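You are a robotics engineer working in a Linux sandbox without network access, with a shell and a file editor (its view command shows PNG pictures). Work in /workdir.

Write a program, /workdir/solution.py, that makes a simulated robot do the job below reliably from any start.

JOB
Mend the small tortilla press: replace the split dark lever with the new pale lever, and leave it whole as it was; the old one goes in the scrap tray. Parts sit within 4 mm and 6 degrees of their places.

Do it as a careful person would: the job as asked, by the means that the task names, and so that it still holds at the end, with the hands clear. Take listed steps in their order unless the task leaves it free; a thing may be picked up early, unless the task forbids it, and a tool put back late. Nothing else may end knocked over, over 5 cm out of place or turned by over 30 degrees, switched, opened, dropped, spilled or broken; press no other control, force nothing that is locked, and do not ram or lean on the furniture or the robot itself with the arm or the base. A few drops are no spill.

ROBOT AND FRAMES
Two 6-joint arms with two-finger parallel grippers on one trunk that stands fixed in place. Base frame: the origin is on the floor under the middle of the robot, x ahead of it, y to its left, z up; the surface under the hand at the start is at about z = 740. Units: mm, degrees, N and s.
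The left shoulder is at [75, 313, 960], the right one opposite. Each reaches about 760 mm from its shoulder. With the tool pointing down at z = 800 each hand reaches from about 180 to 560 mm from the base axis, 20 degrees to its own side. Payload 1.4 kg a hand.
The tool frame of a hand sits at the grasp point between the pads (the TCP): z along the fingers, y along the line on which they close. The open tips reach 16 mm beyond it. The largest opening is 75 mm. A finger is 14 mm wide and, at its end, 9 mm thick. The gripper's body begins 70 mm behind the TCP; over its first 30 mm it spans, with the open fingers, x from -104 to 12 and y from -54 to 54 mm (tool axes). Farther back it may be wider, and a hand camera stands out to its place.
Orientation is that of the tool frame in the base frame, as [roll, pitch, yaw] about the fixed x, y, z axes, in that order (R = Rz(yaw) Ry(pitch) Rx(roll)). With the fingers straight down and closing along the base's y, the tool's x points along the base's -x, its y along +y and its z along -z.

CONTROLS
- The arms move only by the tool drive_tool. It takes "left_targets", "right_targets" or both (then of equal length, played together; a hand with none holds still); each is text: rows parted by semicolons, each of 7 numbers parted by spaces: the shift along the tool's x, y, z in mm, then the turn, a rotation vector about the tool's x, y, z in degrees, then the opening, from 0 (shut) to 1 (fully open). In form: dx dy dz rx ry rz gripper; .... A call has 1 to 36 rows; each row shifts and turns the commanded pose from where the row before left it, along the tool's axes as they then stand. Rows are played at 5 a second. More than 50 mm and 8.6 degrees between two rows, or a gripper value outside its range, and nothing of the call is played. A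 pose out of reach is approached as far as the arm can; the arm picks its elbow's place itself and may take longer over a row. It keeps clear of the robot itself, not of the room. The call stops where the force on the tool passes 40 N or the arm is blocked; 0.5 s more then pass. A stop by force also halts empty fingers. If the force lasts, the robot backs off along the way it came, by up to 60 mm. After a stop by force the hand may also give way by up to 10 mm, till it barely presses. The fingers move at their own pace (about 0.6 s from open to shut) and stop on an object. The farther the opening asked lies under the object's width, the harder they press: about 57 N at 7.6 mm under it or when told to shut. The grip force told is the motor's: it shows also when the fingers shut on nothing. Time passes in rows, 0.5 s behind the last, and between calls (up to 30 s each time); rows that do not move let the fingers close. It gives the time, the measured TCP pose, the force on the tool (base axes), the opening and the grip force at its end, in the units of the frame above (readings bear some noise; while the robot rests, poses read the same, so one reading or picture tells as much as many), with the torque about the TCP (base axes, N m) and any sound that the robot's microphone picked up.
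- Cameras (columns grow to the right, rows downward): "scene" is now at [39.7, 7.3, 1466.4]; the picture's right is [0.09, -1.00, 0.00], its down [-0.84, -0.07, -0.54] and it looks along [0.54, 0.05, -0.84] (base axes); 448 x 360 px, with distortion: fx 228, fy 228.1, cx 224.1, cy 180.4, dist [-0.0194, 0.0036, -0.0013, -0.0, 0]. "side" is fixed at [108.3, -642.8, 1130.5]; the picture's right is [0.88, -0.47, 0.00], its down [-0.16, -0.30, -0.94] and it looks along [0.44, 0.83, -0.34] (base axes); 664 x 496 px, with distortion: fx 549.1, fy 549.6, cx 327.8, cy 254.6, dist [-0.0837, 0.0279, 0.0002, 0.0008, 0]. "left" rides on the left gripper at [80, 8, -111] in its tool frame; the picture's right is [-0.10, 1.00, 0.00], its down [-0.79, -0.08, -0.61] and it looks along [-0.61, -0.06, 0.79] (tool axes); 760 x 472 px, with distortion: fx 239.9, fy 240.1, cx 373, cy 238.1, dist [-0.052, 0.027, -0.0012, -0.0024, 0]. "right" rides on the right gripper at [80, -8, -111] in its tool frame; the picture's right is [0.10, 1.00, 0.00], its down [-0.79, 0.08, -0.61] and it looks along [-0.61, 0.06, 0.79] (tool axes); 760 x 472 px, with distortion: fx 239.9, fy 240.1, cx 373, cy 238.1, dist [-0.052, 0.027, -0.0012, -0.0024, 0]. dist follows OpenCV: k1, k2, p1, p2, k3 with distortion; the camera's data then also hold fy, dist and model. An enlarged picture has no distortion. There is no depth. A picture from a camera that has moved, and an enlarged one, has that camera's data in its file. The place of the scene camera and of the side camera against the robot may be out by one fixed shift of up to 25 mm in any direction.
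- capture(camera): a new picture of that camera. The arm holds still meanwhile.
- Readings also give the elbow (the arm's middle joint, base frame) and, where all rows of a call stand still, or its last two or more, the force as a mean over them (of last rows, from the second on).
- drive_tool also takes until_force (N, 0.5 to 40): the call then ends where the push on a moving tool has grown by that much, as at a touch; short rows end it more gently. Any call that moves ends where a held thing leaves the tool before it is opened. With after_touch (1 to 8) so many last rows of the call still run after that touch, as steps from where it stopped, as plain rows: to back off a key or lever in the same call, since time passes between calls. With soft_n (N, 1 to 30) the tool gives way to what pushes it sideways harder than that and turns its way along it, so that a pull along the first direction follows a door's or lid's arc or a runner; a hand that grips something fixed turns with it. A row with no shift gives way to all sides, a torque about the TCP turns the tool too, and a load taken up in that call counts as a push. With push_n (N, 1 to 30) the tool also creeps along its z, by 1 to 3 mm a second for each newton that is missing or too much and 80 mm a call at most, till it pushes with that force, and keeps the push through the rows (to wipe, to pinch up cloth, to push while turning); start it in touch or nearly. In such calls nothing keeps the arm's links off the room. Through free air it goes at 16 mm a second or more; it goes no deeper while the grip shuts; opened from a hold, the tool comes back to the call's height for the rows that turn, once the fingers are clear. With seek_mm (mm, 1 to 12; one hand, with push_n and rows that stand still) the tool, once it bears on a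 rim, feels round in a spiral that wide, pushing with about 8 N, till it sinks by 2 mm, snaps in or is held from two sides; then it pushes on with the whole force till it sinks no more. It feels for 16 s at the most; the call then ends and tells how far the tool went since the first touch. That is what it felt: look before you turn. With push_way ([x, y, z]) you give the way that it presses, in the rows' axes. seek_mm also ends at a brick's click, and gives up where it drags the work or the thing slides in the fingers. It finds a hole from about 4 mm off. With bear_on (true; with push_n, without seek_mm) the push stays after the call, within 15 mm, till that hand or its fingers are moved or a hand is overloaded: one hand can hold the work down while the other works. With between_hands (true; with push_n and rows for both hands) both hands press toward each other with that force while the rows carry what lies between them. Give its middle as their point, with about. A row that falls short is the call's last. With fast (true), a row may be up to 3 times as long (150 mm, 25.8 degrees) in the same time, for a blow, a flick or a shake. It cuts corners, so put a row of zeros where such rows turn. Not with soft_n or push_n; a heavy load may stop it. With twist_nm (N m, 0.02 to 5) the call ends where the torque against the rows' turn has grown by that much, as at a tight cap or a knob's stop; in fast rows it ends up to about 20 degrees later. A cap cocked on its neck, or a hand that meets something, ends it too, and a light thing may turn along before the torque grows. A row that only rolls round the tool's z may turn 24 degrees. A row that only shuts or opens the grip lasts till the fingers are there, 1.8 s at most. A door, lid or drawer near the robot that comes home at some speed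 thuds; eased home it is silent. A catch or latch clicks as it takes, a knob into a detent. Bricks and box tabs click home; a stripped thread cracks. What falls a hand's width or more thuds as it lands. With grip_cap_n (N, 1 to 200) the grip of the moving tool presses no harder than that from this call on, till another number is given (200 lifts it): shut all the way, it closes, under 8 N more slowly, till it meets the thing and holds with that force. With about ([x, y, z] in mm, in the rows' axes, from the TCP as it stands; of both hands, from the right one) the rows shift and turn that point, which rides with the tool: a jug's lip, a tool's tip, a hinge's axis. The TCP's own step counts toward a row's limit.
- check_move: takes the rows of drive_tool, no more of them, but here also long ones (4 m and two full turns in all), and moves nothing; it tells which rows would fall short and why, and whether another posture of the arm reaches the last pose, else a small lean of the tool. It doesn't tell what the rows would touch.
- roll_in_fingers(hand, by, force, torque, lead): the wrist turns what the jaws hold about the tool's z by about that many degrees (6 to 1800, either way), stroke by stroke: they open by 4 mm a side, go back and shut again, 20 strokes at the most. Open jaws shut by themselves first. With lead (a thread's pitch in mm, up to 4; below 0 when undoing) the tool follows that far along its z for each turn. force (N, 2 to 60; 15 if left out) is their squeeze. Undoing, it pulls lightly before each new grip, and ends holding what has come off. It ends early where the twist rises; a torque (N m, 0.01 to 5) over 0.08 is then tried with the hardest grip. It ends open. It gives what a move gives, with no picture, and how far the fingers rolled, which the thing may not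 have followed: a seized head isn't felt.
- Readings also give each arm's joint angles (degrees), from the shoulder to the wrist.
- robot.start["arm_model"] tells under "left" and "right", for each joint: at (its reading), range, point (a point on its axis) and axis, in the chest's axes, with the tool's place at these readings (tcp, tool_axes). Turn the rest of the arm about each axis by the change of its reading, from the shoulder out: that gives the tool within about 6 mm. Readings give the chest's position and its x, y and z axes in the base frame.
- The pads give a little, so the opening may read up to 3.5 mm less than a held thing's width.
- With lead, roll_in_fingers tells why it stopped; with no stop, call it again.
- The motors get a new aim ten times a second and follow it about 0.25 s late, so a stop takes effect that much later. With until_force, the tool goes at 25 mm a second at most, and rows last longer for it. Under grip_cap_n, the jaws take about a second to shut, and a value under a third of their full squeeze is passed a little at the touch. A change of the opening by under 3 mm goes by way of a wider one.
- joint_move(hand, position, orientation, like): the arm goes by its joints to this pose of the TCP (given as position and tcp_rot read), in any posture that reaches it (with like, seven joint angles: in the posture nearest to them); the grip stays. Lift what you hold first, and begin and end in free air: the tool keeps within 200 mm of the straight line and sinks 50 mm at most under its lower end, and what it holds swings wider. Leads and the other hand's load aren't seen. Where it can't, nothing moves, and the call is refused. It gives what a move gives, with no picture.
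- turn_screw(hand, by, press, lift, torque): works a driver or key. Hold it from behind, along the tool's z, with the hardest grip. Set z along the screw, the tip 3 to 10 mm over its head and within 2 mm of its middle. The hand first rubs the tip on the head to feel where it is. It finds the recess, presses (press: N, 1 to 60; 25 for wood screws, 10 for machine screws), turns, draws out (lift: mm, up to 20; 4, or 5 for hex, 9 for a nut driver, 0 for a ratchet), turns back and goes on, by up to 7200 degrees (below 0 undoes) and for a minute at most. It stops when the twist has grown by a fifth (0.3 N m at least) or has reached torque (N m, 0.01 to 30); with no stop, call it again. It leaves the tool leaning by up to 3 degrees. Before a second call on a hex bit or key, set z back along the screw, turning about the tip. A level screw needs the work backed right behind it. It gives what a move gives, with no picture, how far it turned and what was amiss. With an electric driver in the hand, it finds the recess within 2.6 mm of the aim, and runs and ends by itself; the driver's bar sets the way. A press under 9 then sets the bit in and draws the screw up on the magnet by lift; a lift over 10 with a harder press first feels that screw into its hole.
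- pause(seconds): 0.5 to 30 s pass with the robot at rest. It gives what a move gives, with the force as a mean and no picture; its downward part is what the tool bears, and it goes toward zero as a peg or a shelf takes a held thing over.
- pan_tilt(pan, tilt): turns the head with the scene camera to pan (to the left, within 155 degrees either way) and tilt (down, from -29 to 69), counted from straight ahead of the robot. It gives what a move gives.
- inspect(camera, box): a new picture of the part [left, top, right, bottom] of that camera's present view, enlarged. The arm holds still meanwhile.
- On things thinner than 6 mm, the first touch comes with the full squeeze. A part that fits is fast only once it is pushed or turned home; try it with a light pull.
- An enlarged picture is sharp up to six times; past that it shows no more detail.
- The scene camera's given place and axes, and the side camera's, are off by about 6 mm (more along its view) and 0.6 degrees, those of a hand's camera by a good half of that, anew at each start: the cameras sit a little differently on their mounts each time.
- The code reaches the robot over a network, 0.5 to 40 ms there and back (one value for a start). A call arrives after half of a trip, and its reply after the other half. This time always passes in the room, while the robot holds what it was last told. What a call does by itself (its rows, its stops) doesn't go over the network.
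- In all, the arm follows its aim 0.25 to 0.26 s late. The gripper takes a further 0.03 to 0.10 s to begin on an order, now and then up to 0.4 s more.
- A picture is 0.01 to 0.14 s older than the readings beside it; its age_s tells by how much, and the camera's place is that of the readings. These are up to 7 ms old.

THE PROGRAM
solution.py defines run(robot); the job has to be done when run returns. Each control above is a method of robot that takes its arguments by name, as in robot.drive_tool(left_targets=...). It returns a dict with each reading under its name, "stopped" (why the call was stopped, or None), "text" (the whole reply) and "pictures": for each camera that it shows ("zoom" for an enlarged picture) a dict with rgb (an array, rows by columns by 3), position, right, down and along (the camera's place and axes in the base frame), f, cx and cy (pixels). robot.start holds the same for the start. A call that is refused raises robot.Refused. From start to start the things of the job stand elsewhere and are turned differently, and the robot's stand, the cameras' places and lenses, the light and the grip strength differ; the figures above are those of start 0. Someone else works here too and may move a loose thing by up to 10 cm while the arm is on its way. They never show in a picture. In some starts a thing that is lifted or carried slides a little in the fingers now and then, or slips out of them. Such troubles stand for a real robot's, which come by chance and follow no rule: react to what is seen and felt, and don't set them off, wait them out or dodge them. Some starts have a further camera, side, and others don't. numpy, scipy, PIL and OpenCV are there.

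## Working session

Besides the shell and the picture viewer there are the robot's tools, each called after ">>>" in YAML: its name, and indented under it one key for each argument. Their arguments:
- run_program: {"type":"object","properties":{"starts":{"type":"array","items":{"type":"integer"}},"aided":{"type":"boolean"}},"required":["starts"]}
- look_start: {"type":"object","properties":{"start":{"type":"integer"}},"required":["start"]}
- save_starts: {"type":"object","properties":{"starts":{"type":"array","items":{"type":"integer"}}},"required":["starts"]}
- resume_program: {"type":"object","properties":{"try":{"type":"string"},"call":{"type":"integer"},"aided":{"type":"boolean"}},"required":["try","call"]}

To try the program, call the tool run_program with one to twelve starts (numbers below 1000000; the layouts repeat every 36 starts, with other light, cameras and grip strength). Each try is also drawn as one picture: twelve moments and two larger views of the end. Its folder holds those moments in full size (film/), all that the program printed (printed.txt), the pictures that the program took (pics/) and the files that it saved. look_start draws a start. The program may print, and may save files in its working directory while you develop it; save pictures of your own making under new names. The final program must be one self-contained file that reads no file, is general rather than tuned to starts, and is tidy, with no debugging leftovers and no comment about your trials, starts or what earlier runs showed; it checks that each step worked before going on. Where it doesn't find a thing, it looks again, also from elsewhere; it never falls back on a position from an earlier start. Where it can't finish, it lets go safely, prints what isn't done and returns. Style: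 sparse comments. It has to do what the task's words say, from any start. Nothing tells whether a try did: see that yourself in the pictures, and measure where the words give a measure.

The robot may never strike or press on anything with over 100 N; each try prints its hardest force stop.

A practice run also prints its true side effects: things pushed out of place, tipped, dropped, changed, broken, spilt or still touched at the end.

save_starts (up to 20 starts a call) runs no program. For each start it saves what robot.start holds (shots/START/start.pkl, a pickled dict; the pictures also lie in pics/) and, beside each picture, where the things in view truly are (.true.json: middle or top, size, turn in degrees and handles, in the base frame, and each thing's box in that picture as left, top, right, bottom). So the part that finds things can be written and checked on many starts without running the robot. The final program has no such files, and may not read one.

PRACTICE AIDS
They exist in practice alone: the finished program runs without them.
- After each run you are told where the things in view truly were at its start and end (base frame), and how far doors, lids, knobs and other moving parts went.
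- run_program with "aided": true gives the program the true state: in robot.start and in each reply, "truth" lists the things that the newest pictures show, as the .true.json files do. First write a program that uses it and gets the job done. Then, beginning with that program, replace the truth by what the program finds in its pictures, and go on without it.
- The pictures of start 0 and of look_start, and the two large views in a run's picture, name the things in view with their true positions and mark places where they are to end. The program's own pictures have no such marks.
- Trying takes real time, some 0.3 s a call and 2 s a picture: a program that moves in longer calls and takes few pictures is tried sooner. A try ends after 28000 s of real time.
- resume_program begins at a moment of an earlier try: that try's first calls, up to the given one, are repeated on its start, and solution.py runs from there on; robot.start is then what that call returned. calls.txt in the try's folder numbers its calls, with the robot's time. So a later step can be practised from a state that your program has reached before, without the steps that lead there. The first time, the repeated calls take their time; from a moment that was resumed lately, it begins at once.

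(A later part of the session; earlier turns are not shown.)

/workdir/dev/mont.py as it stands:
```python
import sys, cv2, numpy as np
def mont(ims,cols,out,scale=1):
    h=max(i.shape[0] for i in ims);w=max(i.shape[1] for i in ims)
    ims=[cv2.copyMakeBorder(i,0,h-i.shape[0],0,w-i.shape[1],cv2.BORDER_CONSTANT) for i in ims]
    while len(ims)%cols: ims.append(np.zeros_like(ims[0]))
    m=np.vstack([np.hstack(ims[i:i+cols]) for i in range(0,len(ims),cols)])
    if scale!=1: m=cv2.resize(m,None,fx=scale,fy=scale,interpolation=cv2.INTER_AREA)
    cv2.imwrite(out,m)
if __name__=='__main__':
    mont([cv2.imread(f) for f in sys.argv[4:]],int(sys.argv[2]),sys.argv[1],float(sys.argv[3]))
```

View /tmp/m.png

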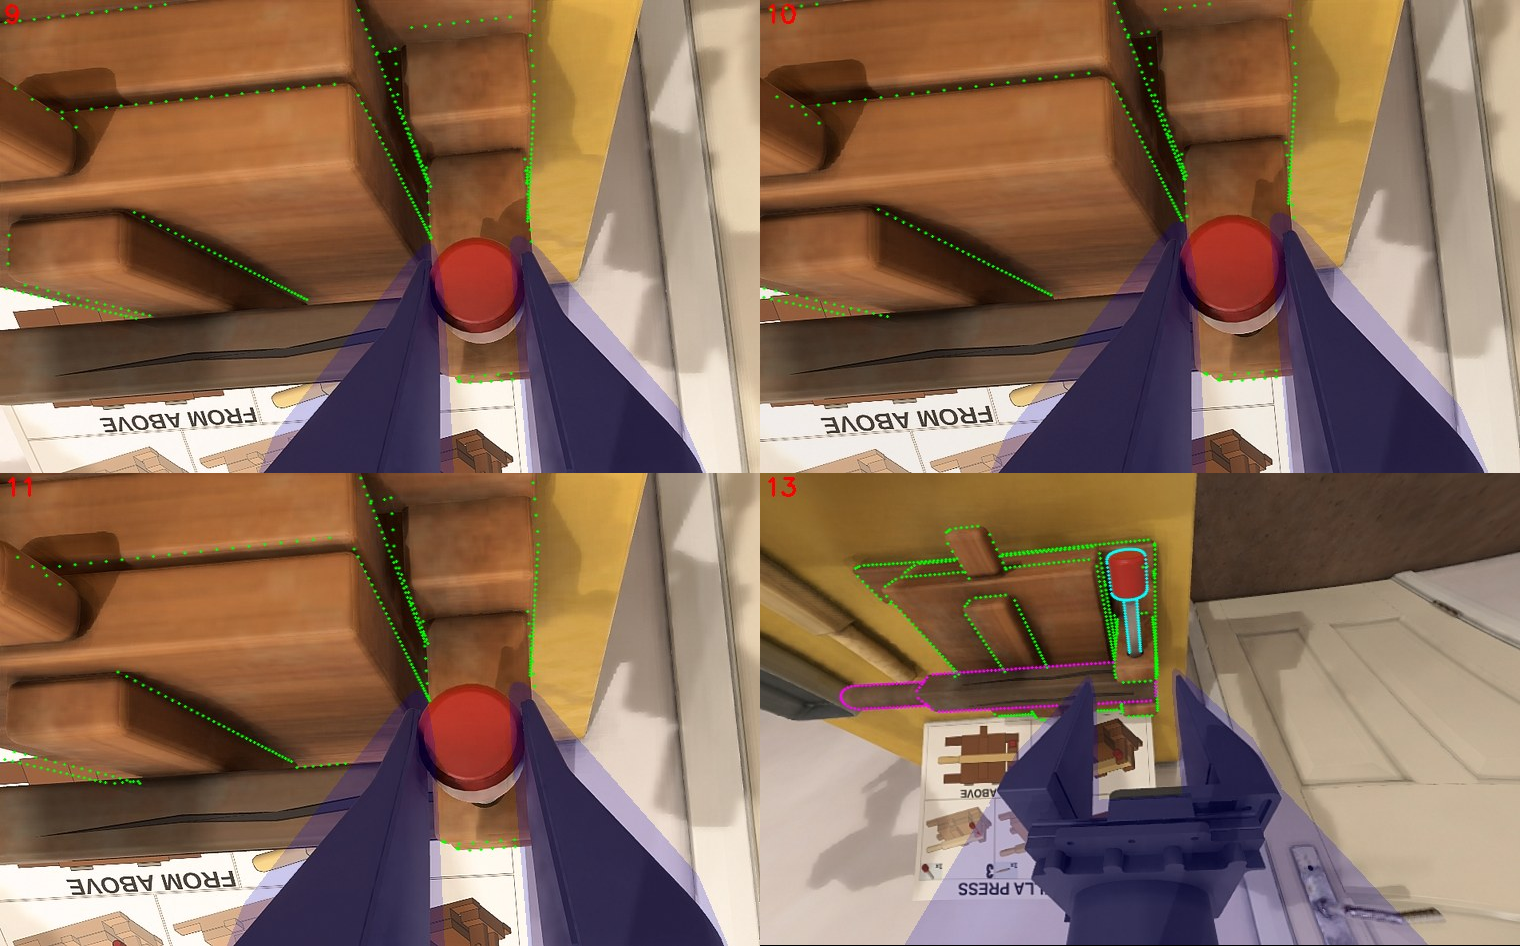

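```bash
cd /workdir/runs; grep -E "^ +(256) .*#" 016_start4/log.txt | cut -c1-100; grep -B7 '!!' 016_start1/log.txt | head -18 | cut -c1-120; grep -B4 '!!' 016_start2/log.txt | head -5| cut -c1-120; grep -A8 'scrap right' 016_start2/log.txt | head -12| cut -c1-120
```

```text
  256 149     #34 press q0.73 c0.62 d -1.1 -3.7 -1.5 -0.9 0.4 0.3
  256 149     #34 new q0.86 c0.84 d 6.5 -0.7 -0.3 -0.0 0.0 -0.0
  256 149       #34 pin q0.57 c0.43 d -0.8 -1.0 -2.0 3.0 0.0 -1.2
  190 118     #26 old q0.24 c0.40 d 24.3 19.5 -0.0 -0.0 0.0 -1.6
  190 118     #26 old q0.41 c0.77 d 12.0 2.5 1.7 -0.0 -0.0 -1.3
  190 118     #26 old q0.54 c0.93 d -9.2 0.5 3.3 0.0 0.0 -1.2
  190 118     #26 old q0.54 c0.70 d 14.9 3.6 3.2 0.0 0.0 -1.5
  190 118     #26 old q0.55 c0.90 d 12.0 7.2 3.6 0.0 0.0 -1.0
  190 118     #26 old q0.48 c0.85 d 3.2 -8.7 2.4 -0.0 -0.0 4.7
  190 118     #26 old q0.53 c0.92 d -2.3 -0.4 1.3 0.1 0.1 0.3
  190 118     !! pick Trouble("the dark lever isn't where it was")
--
  229 139     fingers 0 27.3 58.4
  232 141       #30 old q0.90 c0.61 d -0.4 2.2 0.4 -0.0 -1.2 -1.0
  232 141     hold [122.8  -0.    5.9] pitch 24.7 w 27.3 on press -27.7 -143.9 -48.2 -2.3 -1.7 -33.1
  232 141   scrap right
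  239 143       #31 old q0.93 c0.80 d 0.3 -0.8 -2.4 -0.0 0.2 0.5
  239 143     hold [122.5  -0.2   8.6] pitch 24.6 w 27.2 on press 402.2 -170.2 -5.6 0.4 0.1 -125.3
  239 143     #31 tray q0.55 c0.83 d -13.4 -6.6 0.8 -0.0 -0.2 -1.8
  239 143     !! scrap Trouble("the scrap tray isn't to be seen")
--
  146  78     #18 new q0.39 c0.93 d -14.6 -0.5 -4.2 0.0 -0.0 3.6
  146  78     #18 new q0.35 c0.84 d -0.1 -8.0 -3.6 0.0 -0.0 3.7
  146  78     #18 new q0.56 c0.81 d 8.0 -9.5 12.3 -0.0 0.0 2.1
  146  78     #18 new q0.40 c0.92 d -7.8 -2.7 -0.3 0.0 -0.0 2.8
  146  78     !! pick Trouble("the pale lever isn't where it was")
  114  63   scrap right
  120  65       #16 old q0.94 c0.82 d -0.5 0.1 -0.1 -0.0 0.1 -0.0
  120  65     hold [121.4  -0.2   9.2] pitch 23.6 w 27.4 on press 322.3 321.0 -9.9 -0.1 -0.8 -54.4
  120  65     #16 tray q0.58 c0.84 d 12.0 -2.9 -2.6 -0.0 -0.0 -0.8
  120  65     lay right
  122  67         #17 old q0.93 c0.82 d 0.0 0.1 -0.2 -0.0 -0.1 -0.0
  122  67       hold [121.4  -0.2   9.3] pitch 23.7 w 27.4 on press 309.9 339.9 -46.2 -0.4 -0.8 -54.8
  127  70       settle 2.6 [ 2.6  0.2 -0.2] F [1.6, 0.5, -0.5]
  127  70       release right
--
  180  96   scrap right
  185  98       #23 old q0.93 c0.80 d 0.2 0.1 0.5 0.0 0.1 -0.0
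```

```bash
cd /workdir/runs; python3 ../dev/mont.py /tmp/m.png 2 1 016_start4/d034.jpg 016_start1/d026.jpg 016_start1/d031.jpg 016_start2/d018.jpg 016_start2/d016.jpg 016_start3/d033.jpg
```

```text
(no output)
```

View /tmp/m.png

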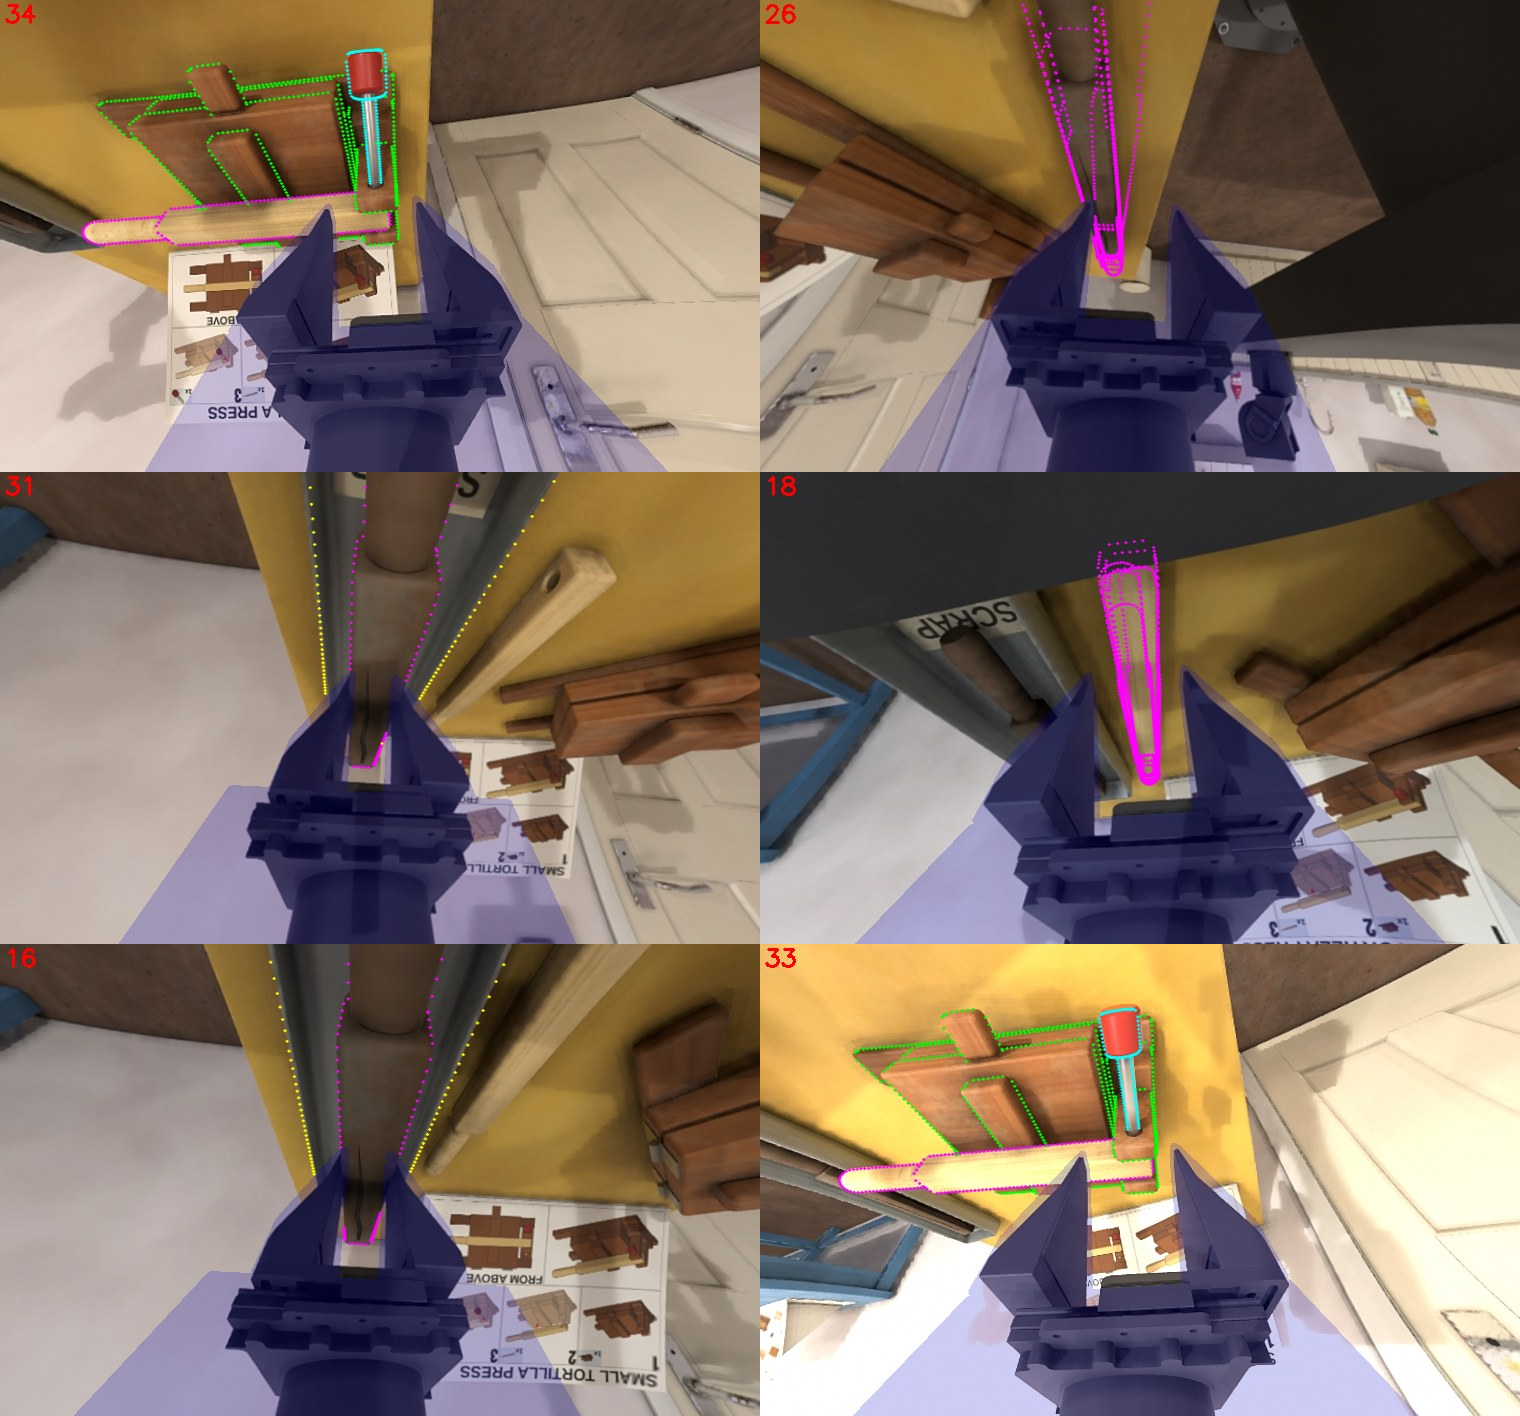

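```bash
cd /workdir/runs; grep -h "plan" 016_start*/log.txt | cut -c1-60 | head -30; for s in 5 7; do echo == $s; sed -n '/seat left/,/\(release\|!!\)/p' 016_start$s/log.txt | grep -E "hold|!!" | sed -E 's/ +/ /g; s/w 27.[0-9] on press//' | head -20; done
```

```text
  135  90   plan left x 120.0 tw 0 p 24 from [462.6 226.3 83
  174 114   plan right x 120.0 tw 180 p 24 from [315. 201. 7
  204 125   plan right x 120.0 tw 180 p 24 from [330.9 157.1
  268 156   plan right x 120.0 tw 180 p 24 from [306.2 213.9
  329 185   plan right x 120.0 tw 180 p 24 from [305.5 212.7
   88  50   plan right x 120.0 tw 180 p 24 from [391.2 188.5
  131  73   plan left x 120.0 tw 0 p 17 from [ 182.2 -155.2 
  160  85   plan right x 120.0 tw 180 p 30 from [ 497.6 -261
  199 106   plan left x 120.0 tw 0 p 17 from [ 183.7 -155.2 
  232 118   plan left x 120.0 tw 0 p 17 from [ 183.9 -155.2 
  260 129   plan left x 120.0 tw 0 p 17 from [ 183.8 -155.2 
  123  79   plan right x 160.0 tw 180 p 35 from [490.4 304.3
  173 106   plan left x 120.0 tw 0 p 17 from [306.2 -43.6 75
  284 175   plan left x 62.0 tw 180 p 24 from [489.1 301.9 8
  378 245   plan left x 62.0 tw 180 p 24 from [493.2 306.2 8
  135  80   plan right x 160.0 tw 180 p 24 from [468.9 237.8
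  183 104   plan left x 120.0 tw 0 p 24 from [ 224.1 -122.2 
  256 149   plan left x 62.0 tw 0 p 24 from [466.5 231.8 839
   93  61   plan left x 160.0 tw 0 p 30 from [471.4 170.9 83
  132  84   plan right x 120.0 tw 180 p 24 from [360.  81. 7
  178 107   plan right x 120.0 tw 0 p 17 from [ 421.2 -149.1
  207 125   plan left x 62.0 tw 0 p 24 from [ 330.8 -119.   
  312 190   plan left x 62.0 tw 0 p 24 from [566.5 270.6 754
  142  92   plan right x 120.0 tw 180 p 24 from [419.8 107.3
  185 118   plan right x 120.0 tw 0 p 17 from [ 300.5 -221.9
  219 142   plan left x 62.0 tw 0 p 24 from [ 255.8 -179.   
== 5
 241 145 hold [62.5 0.3 8.8] pitch 23.8  12.2 -6.7 51.9 -0.6 1.3 10.4
 250 151 hold [62.6 0.3 8.5] pitch 23.9  42.0 -1.8 2.4 0.0 0.4 10.1
 255 153 hold [62.6 0.3 8.5] pitch 23.9  30.0 -2.6 1.8 -0.6 -1.3 3.8
 261 158 hold [62.6 0.3 8.4] pitch 23.9  43.0 0.7 -0.1 -0.1 0.2 10.0
 265 163 hold [62.6 0.2 8.4] pitch 24.0  42.6 1.3 1.3 0.0 0.1 10.0
 272 165 hold [62.6 0.3 8.5] pitch 23.9  32.5 -0.1 0.6 0.1 -1.8 3.8
 278 170 hold [62.6 0.3 8.5] pitch 24.0  39.0 -1.6 0.9 -0.4 0.8 10.1
 282 175 hold [62.6 0.2 8.5] pitch 24.0  42.1 0.2 2.4 -0.0 0.1 9.8
 288 177 hold [62.6 0.3 8.5] pitch 23.9  31.7 0.4 0.6 0.3 -1.3 3.7
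 288 177 !! seat Trouble("the lever doesn't go between the cheeks")
 343 209 hold [61.8 0.2 8.6] pitch 24.0  9.8 -14.1 44.2 -1.2 2.0 9.8
 352 215 hold [61.9 0.2 8.4] pitch 24.1  43.5 -1.2 1.8 -0.3 0.2 9.9
 356 220 hold [61.8 0.2 8.3] pitch 24.1  42.8 -2.1 1.9 -0.2 0.2 9.8
 360 225 hold [61.9 0.2 8.3] pitch 24.1  45.5 -1.0 5.1 0.0 -0.3 9.8
 366 227 hold [61.8 0.2 8.5] pitch 24.0  28.3 1.4 0.9 0.5 -1.1 4.1
 373 233 hold [61.8 0.3 8.7] pitch 24.0  4.5 -0.6 -1.7 0.1 -0.7 -0.4
 378 238 hold [61.9 0.2 8.5] pitch 24.0  4.8 -1.2 0.3 -0.0 -0.5 -0.4
 382 243 hold [61.8 0.3 8.6] pitch 24.0  0.5 -1.2 0.8 -0.0 -0.1 -0.1
== 7
 259 163 hold [63. 0.4 22.4] pitch 25.0  14.4 -7.4 46.0 -1.5 1.2 9.9
 267 169 hold [63.1 0.3 21.9] pitch 25.2  40.5 -2.8 4.1 -0.6 0.6 10.2
 271 174 hold [63.2 0.2 21.7] pitch 25.2  40.4 -3.0 4.3 -0.6 0.5 10.3
 276 179 hold [63.2 0.2 21.6] pitch 25.2  43.3 -0.2 3.2 -0.0 0.1 9.7
 281 181 hold [63.3 0.2 21.6] pitch 25.4  28.7 0.7 2.0 -0.2 -1.2 3.7
 287 186 hold [63.2 0.2 21.5] pitch 25.3  41.3 0.4 2.3 0.1 0.1 10.1
 290 190 hold [63.3 0.2 21.5] pitch 25.3  41.3 0.1 2.7 -0.1 0.1 10.0
 297 192 hold [63.3 0.1 21.5] pitch 25.5  28.9 0.0 2.0 -0.3 -1.1 3.7
 302 197 hold [63.3 0.2 21.4] pitch 25.4  40.9 -1.1 2.5 -0.3 0.0 10.1
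 304 200 hold [63.2 0.2 21.4] pitch 25.4  40.8 -0.8 3.0 -0.4 0.1 10.0
 310 202 hold [63.3 0.1 21.4] pitch 25.5  25.2 2.4 2.8 0.5 -0.4 3.6
 318 208 hold [63.7 0. 21.1] pitch 25.5  5.0 0.2 1.0 0.2 -0.5 -0.6
 322 213 hold [63.7 0. 21. ] pitch 25.6  3.1 0.2 2.4 0.1 -0.4 -0.1
 326 218 hold [63.9 -0.1 20.5] pitch 25.7  2.1 0.3 2.7 0.2 -0.2 -0.1
```

```bash
cd /workdir/runs; sed -n '/219 142/,/259 163 .*hold/p' 016_start7/log.txt | sed -E 's/ +/ /g' | cut -c1-100 | head -30; sed -n '/183 104 .*pick/,/release/p' 016_start4/log.txt | grep -E "hold|#2[0-3]" | sed -E 's/ +/ /g' | cut -c1-100|head;  sed -n '1,12p' 016_start2/log.txt | grep tray | cut -c1-80; grep -h "scrap\|tray" 016_start2/log.txt | sed -n '4,14p'| cut -c1-80
```

```text
 219 142 move_lever new
 219 142 plan left x 62.0 tw 0 p 24 from [ 255.8 -179. 754. ] -10 to [419.6 109.7 838. ] -104 True
 219 142 pick left new
 234 147 #32 new q0.82 c0.86 d 6.9 -5.8 2.1 0.1 -0.2 1.6
 239 150 #33 new q0.89 c0.86 d -1.5 1.1 1.3 -0.0 -0.1 -0.0
 247 157 settle 15.8 [ -7.8 -3.9 -13.2] F [0.3, 0.5, -0.2]
 249 158 fingers 0 27.3 60.4
 251 160 #34 new q0.89 c0.88 d 0.9 -1.4 0.7 -0.2 0.4 0.8
 251 160 hold [62.6 0.4 22.9] pitch 25.2 w 27.3 on press 326.8 -82.9 -35.0 -1.2 -0.8 96.3
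 251 160 seat left
 259 163 #35 new q0.91 c0.84 d -0.3 0.2 0.2 0.1 -0.3 -0.1
 259 163 hold [63. 0.4 22.4] pitch 25.0 w 27.3 on press 14.4 -7.4 46.0 -1.5 1.2 9.9
 208 117 hold [118.3 -0. 8.8] pitch 24.6 w 27.5 on press 367.6 -237.4 -38.0 -0.7 0.5 96.8
 216 120 hold [123.8 0. 8.1] pitch 24.2 w 27.5 on press 11.4 -5.2 58.3 0.6 -0.5 10.1
 224 126 hold [120.5 0. 8.2] pitch 24.5 w 27.5 on press 45.4 -3.4 2.4 -1.0 0.5 10.1
 229 131 hold [124.4 -0.1 7.8] pitch 24.2 w 27.5 on press 39.4 -2.2 1.4 -0.3 -0.2 9.8
 233 136 hold [120.5 -0. 8.2] pitch 24.5 w 27.5 on press 45.6 0.4 2.6 -0.2 0.5 9.9
 240 138 hold [122.5 -0.1 7.9] pitch 24.2 w 27.5 on press 19.4 0.3 2.0 -0.3 -0.2 4.1
 246 143 hold [123.6 -0.2 7.9] pitch 24.3 w 27.5 on press 0.1 -0.7 0.9 -0.1 -0.0 0.1
   15   7   #1 tray q0.82 c0.82 d -2.5 0.7 3.3 -0.0 0.0 0.9
   15   7   #1 tray q0.82 c0.81 d 2.5 -0.7 3.3 0.0 -0.0 0.9
   15   7   #1 tray q0.82 c0.88 d 7.6 0.3 3.1 -0.0 0.0 0.9
   15   7   #1 tray q0.82 c0.89 d -7.6 -0.3 3.1 0.0 -0.0 0.9
   15   7   #1 tray q0.64 c0.68 d 3.1 -1.3 2.7 0.0 -0.0 0.9
   15   7   #1 tray q0.62 c0.84 d 12.7 0.1 3.8 -0.0 -0.0 0.8
   15   7   #1 tray q0.82 c0.89 d -7.6 -0.3 3.1 0.0 -0.0 0.9
   15   7   #1 tray q0.64 c0.68 d 3.1 -1.3 2.7 0.0 -0.0 0.9
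   15   7   #1 tray q0.62 c0.84 d 12.7 0.1 3.8 -0.0 -0.0 0.8
  114  63   scrap right
  120  65     #16 tray q0.58 c0.84 d 12.0 -2.9 -2.6 -0.0 -0.0 -0.8
  160  85   #19 tray q0.48 c0.64 d -0.1 -15.8 -0.4 0.0 0.0 2.9
  160  85   #19 tray q0.48 c0.63 d 0.1 15.8 -0.4 -0.0 -0.0 2.9
  160  85   #19 tray q0.62 c0.73 d 14.2 -0.9 3.9 -0.0 -0.0 0.7
  160  85   #19 tray q0.62 c0.73 d -14.2 0.9 3.9 0.0 0.0 0.7
  160  85   #19 tray q0.68 c0.74 d -6.0 10.9 3.4 -0.0 -0.0 -5.1
  180  96   scrap right
```

```bash
cd /workdir/dev; ls -la; wc -l geo.py kin.py shapes.py vision.py arm.py room.py plan.py job.py dbg.py; cat mk.sh; cat geo.py kin.py shapes.py
```

```text
total 248
drwxr-xr-x 2 agent agent  4096 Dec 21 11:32 .
drwxr-xr-x 7 agent agent  4096 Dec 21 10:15 ..
-rw-r--r-- 1 agent agent  7566 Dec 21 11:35 arm.py
-rw-r--r-- 1 agent agent  1524 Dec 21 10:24 arm0.py
-rw-r--r-- 1 agent agent  1700 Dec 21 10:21 ba.py
-rw-r--r-- 1 agent agent   313 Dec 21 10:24 build.py
-rw-r--r-- 1 agent agent  5175 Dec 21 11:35 dbg.py
-rw-r--r-- 1 agent agent  1364 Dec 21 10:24 e1.py
-rw-r--r-- 1 agent agent  2189 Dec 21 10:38 e2.py
-rw-r--r-- 1 agent agent  2034 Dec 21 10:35 e3.py
-rw-r--r-- 1 agent agent  1718 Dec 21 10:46 e4.py
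-rw-r--r-- 1 agent agent  2197 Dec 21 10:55 e5.py
-rw-r--r-- 1 agent agent  1494 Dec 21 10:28 fing.py
-rw-r--r-- 1 agent agent  1732 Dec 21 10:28 fing2.py
-rw-r--r-- 1 agent agent  1256 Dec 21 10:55 geo.py
-rw-r--r-- 1 agent agent 15321 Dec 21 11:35 job.py
-rw-r--r-- 1 agent agent  2227 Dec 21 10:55 kin.py
-rw-r--r-- 1 agent agent  1184 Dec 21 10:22 kin0.py
-rw-r--r-- 1 agent agent  2208 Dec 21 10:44 kin1.py
-rw-r--r-- 1 agent agent   142 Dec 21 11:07 mk.sh
-rw-r--r-- 1 agent agent  3146 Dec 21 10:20 model0.py
-rw-r--r-- 1 agent agent   586 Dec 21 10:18 mont.py
-rw-r--r-- 1 agent agent  5661 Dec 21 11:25 plan.py
-rw-r--r-- 1 agent agent  5439 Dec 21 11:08 room.py
-rw-r--r-- 1 agent agent   962 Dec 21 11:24 rv.py
-rw-r--r-- 1 agent agent  6238 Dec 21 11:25 shapes.py
-rw-r--r-- 1 agent agent   130 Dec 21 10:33 sides.py
-rw-r--r-- 1 agent agent  1403 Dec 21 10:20 t1.py
-rw-r--r-- 1 agent agent  1293 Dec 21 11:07 t10.py
-rw-r--r-- 1 agent agent  2007 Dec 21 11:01 t11.py
-rw-r--r-- 1 agent agent   761 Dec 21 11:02 t12.py
-rw-r--r-- 1 agent agent  1417 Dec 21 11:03 t13.py
-rw-r--r-- 1 agent agent  1391 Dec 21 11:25 t14.py
-rw-r--r-- 1 agent agent   172 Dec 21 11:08 t15.py
-rw-r--r-- 1 agent agent   615 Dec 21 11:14 t16.py
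-rw-r--r-- 1 agent agent   456 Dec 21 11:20 t17.py
-rw-r--r-- 1 agent agent   820 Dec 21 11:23 t18.py
-rw-r--r-- 1 agent agent   408 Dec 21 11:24 t19.py
-rw-r--r-- 1 agent agent  1440 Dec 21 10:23 t2.py
-rw-r--r-- 1 agent agent  1190 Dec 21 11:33 t20.py
-rw-r--r-- 1 agent agent   690 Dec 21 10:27 t3.py
-rw-r--r-- 1 agent agent   728 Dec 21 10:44 t4.py
-rw-r--r-- 1 agent agent   398 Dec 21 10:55 t5.py
-rw-r--r-- 1 agent agent  1182 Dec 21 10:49 t6.py
-rw-r--r-- 1 agent agent   877 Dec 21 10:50 t7.py
-rw-r--r-- 1 agent agent   415 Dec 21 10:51 t8.py
-rw-r--r-- 1 agent agent  1233 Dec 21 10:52 t9.py
-rw-r--r-- 1 agent agent   281 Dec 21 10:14 truth.py
-rw-r--r-- 1 agent agent  4498 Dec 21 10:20 vis0.py
-rw-r--r-- 1 agent agent 12444 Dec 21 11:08 vision.py
   55 geo.py
   43 kin.py
  116 shapes.py
  249 vision.py
  169 arm.py
  110 room.py
  114 plan.py
  373 job.py
   90 dbg.py
 1319 total
cd /workdir/dev; python3 build.py geo.py kin.py shapes.py vision.py arm.py room.py plan.py job.py $@ && cd .. && python3 -c "import solution"
import cv2
import numpy as np
from scipy.spatial.transform import Rotation

X, Y, Z = np.eye(3)
ORIGIN = np.zeros(3)


# ---------------------------------------------------------------- frames

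def frame(p=ORIGIN, R=np.eye(3)):
    T = np.zeros(np.broadcast_shapes(np.shape(p)[:-1], R.shape[:-2]) + (4, 4))
    T[..., :3, :3], T[..., :3, 3], T[..., 3, 3] = R, p, 1
    return T


def turn(vector):
    v = np.asarray(vector, float)
    return Rotation.from_rotvec(v.reshape(-1, 3), degrees=True).as_matrix().reshape(v.shape + (3,))


def about(axis, angle, p=ORIGIN):
    return frame(p, turn(np.multiply.outer(angle, axis)))


def turn_of(R):
    return Rotation.from_matrix(R[:3, :3]).as_rotvec(degrees=True)


def inv(T):
    return frame(-T[:3, :3].T @ T[:3, 3], T[:3, :3].T)


def apply(T, points):
    return np.asarray(points, float) @ T[:3, :3].T + T[:3, 3]


def spread(poses, points):
    return np.asarray(points, float) @ poses[..., :3, :3].swapaxes(-1, -2) + poses[..., None, :3, 3]


def unit(v):
    return v / (np.linalg.norm(v, axis=-1, keepdims=True) + 1e-12)


def norm(v):
    return float(np.linalg.norm(v))


def heading(v):
    return float(np.degrees(np.arctan2(v[1], v[0])))


def wrap(angle):
    return (angle + 180) % 360 - 180
from geo import *


# ---------------------------------------------------------------- arm geometry

BASE = {"left": np.array([60.0, 300.0, 960.0]), "right": np.array([60.0, -300.0, 960.0])}
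WRIST = np.array([-44.0, 0.0, -166.3])
UPPER, FORE, FORE_BEND, LINK5, SHOULDER_OUT = 264.0, 252.24, 13.76, 74.0, 20.0
LOW = np.array([-145.0, -88.0, 16.0, -88.0, -88.0, -118.0])
HIGH = np.array([145.0, 118.0, 175.0, 88.0, 88.0, 118.0])


def wrist_angles(swing, T):
    """Dip of the wrist link, wrist yaw and roll, in radians."""
    c, s = np.cos(swing)[..., None], np.sin(swing)[..., None]
    ahead, aside = c * T[..., 0, :3] + s * T[..., 1, :3], c * T[..., 1, :3] - s * T[..., 0, :3]
    return (np.arctan2(-T[..., 2, 2], ahead[..., 2]), np.arcsin(np.clip(aside[..., 2], -1, 1)),
            np.arctan2(aside[..., 0], aside[..., 1]))


def joints(hand, T):
    """Swing, shoulder, elbow, wrist pitch, wrist yaw and roll for tool poses; NaN out of reach."""
    w = T[..., :3, :3] @ WRIST + T[..., :3, 3] - BASE[hand]
    swing = np.arctan2(w[..., 1], w[..., 0])
    dip, yaw, roll = wrist_angles(swing, T)
    out, up = np.hypot(w[..., 0], w[..., 1]) - SHOULDER_OUT - LINK5 * np.cos(dip), w[..., 2] + LINK5 * np.sin(dip)
    cos_bend = (out * out + up * up - UPPER ** 2 - FORE ** 2) / (2 * UPPER * FORE)
    bend = np.arccos(np.where(np.abs(cos_bend) < 1.005, np.clip(cos_bend, -1, 1), np.nan))
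    shoulder = np.arctan2(out, up) - np.arctan2(FORE * np.sin(bend), UPPER + FORE * cos_bend)
    elbow = bend + np.radians(FORE_BEND)
    return wrap(np.degrees(np.stack([swing, shoulder, elbow, dip + np.pi / 2 - shoulder - elbow, yaw, roll], -1)))


def tool_at(hand, q):
    swing, shoulder, elbow, pitch, yaw, roll = np.moveaxis(q, -1, 0)
    return (about(Z, swing, BASE[hand]) @ about(Y, shoulder, X * SHOULDER_OUT)
            @ about(Y, elbow - 90 - FORE_BEND, Z * UPPER) @ about(Y, pitch + FORE_BEND, X * FORE)
            @ about(Z, yaw, X * LINK5) @ about(Y, 90) @ about(Z, roll) @ frame(-WRIST))


def grip(at, toward, pitch=0.0):
    """Tool pose with the fingers down and their webs toward a heading, then leaned to point that way."""
    return frame(at, turn(Z * toward) @ turn(-Y * pitch) @ np.diag([-1.0, 1.0, -1.0]))
from geo import *


# ---------------------------------------------------------------- shapes
# An edge sample is a row: point, tangent, the normals of its two faces, rounding radius.

def spaced(a, b, step):
    n = max(3, int((b - a) / step))
    return a + (b - a) * (np.arange(n) + 0.5) / n


class Box:
    def __init__(self, x, y, z, rounding=3.4):
        self.lo, self.hi = np.array([x, y, z], float).T
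        self.rounding = rounding

    def edges(self, step):
        lo, hi, axes, rows = self.lo + self.rounding, self.hi - self.rounding, np.eye(3), []
        for a, b, c in ((0, 1, 2), (1, 2, 0), (2, 0, 1)):
            for sb, at_b in ((-1, lo[b]), (1, hi[b])):
                for sc, at_c in ((-1, lo[c]), (1, hi[c])):
                    rows += [[*(s * axes[a] + at_b * axes[b] + at_c * axes[c]), *axes[a], *sb * axes[b],
                              *sc * axes[c], self.rounding] for s in spaced(lo[a], hi[a], step)]
        return rows

    def hides(self, eye, points):
        d, inset = points - eye + 1e-7, 0.3 * self.rounding
        t0, t1 = (self.lo + inset - eye) / d, (self.hi - inset - eye) / d
        near, far = np.minimum(t0, t1).max(1), np.maximum(t0, t1).min(1)
        return (near < far) & (near < 1) & (far > 0)

    def distance(self, points):
        return np.linalg.norm(points - np.clip(points, self.lo, self.hi), axis=-1)


class Rod:
    def __init__(self, axis, span, radius, rounding):
        self.axis, self.span, self.radius, self.rounding = axis, span, radius, rounding

    def edges(self, step):
        t, u, w = np.roll(np.eye(3), -self.axis, axis=0)
        a, b = self.span[0] + self.rounding, self.span[1] - self.rounding
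        rows = [[*s * t, *t, *n1, *n2, self.radius]
                for s in spaced(a, b, step) for n1, n2 in ((u, w), (w, -u), (-u, -w), (-w, u))]
        for angle in spaced(0, 2 * np.pi, 0.6 * step / self.radius):
            radial = np.cos(angle) * u + np.sin(angle) * w
            rows += [[*(s * t + radial * (self.radius - self.rounding)), *np.cross(t, radial), *radial, *side * t,
                      self.rounding] for s, side in ((a, -1), (b, 1))]
        return rows

    def hides(self, eye, points):
        d, across = points - eye + 1e-7, [i for i in range(3) if i != self.axis]
        a, b = (d[:, across] ** 2).sum(1), d[:, across] @ eye[across]
        root = np.sqrt(np.maximum(b * b - a * (eye[across] @ eye[across] - (self.radius - 0.3) ** 2), 0))
        t0, t1 = ((s - eye[self.axis]) / d[:, self.axis] for s in (self.span[0] + 0.5, self.span[1] - 0.5))
        near, far = np.maximum((-b - root) / a, np.minimum(t0, t1)), np.minimum((root - b) / a, np.maximum(t0, t1))
        return (near < far) & (near < 1) & (far > 0)

    def distance(self, points):
        along, off = points[..., self.axis], np.linalg.norm(np.delete(points, self.axis, -1), axis=-1)
        return np.hypot(along - np.clip(along, *self.span), np.maximum(off - self.radius, 0))


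class Body:
    def __init__(self, shapes, step, visible=None):
        self.shapes, self.visible = shapes, visible or shapes
        parts = [np.array(s.edges(step)) for s in self.visible]
        self.edges = np.vstack(parts)
        self.owner = np.concatenate([np.full(len(p), i) for i, p in enumerate(parts)])
        lo, hi = self.edges[:, :3].min(0) - 3, self.edges[:, :3].max(0) + 3
        self.middle, self.corners = (lo + hi) / 2, np.stack(np.meshgrid(*zip(lo, hi)), -1).reshape(-1, 3)
        some = self.edges[np.linspace(0, len(self.edges) - 1, 60).astype(int)]
        self.inside = some[:, :3] - 3 * (some[:, 6:9] + some[:, 9:12])
        lo, hi, level = lo - 20, hi + 20, self.middle[2]
        self.around = np.array([[x, y, level] for x in spaced(lo[0], hi[0], 30) for y in (lo[1], hi[1])]
                               + [[x, y, level] for x in (lo[0], hi[0]) for y in spaced(lo[1], hi[1], 30)])

    def hides(self, eye, points):
        return np.any([s.hides(eye, points) for s in self.shapes], axis=0)

    def distance(self, points):
        return np.min([s.distance(points) for s in self.shapes], axis=0)

    def outline(self, eye):
        """Points, tangents and outward normals of the contours seen from eye."""
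        p, t, n1, n2, r = np.split(self.edges, [3, 6, 9, 12], axis=1)
        keep = ((p - eye) * n1).sum(1) * ((p - eye) * n2).sum(1) < 0
        p, t, out, r, owner = p[keep], t[keep], (n1 + n2)[keep], r[keep], self.owner[keep]
        n = unit(np.cross(t, p - eye))
        n *= np.sign((n * out).sum(1, keepdims=True))
        p = p + r * n
        seen = ~np.any([s.hides(eye, p + 0.5 * n) & (owner != i) for i, s in enumerate(self.visible)], axis=0)
        return p[seen], t[seen], n[seen]


# Press, lever and pin share one frame when assembled: the origin is the pivot,
# x runs to the lever's handle, y is the way the pin goes in, z is up.
PIVOT_HEIGHT = 98.0
PRESS = Body([Box((-22, 262), (-82, -50), (-98, -84)), Box((-22, 262), (50, 82), (-98, -84)),
              Box((27, 197), (-85, 85), (-84, -58.5)), Box((27, 197), (-85, 85), (-56.5, -32)),
              Box((94, 130), (-74, 74), (-33, -14)), Box((98.5, 125.5), (-114.5, -80), (-50.6, -35.8)),
              Box((-20, 20), (-65, 65), (-84, -58)),
              Box((-17, 17), (-33, -15), (-60, 17.7)), Box((-17, 17), (15, 33), (-60, 17.7))], 4)
LEVER = Body([Box((-16, 205), (-14, 14), (-14, 14), 3.1), Rod(0, (196, 287), 11.8, 5.5)], 4)
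LEVER_SPINE = np.outer(np.linspace(-4, 275, 15), X)
BALANCE = 121.0
PIN = Body([Rod(1, (-57.5, -33.5), 12, 3.2), Rod(1, (-36, 40), 4.5, 2.5)], 2)
TRAY = Body([Box((-180, 180), (-52.5, 52.5), (0, 4), 1.2)]
            + [Box((-180, 180), (side - 1.5, side + 1.5), (0, 35), 1.2) for side in (-51, 51)]
            + [Box((side - 1.5, side + 1.5), (-52.5, 52.5), (0, 35), 1.2) for side in (-178.5, 178.5)], 6,
            [Box((-180, 180), (-52.5, 52.5), (31, 35), 1.5)])  # its outer walls mirror the table
TABLE = 740.0
BODIES = {"press": PRESS, "old": LEVER, "new": LEVER, "pin": PIN, "tray": TRAY,
          "leaflet": Body([Box((0, 150), (-210, 210), (-30, 297))], 100),
          "table": Body([Box((0, 1000), (-800, 800), (0, TABLE))], 300),
          "robot": Body([Box((-200, 157), (-600, 600), (0, 858))], 300)}
```

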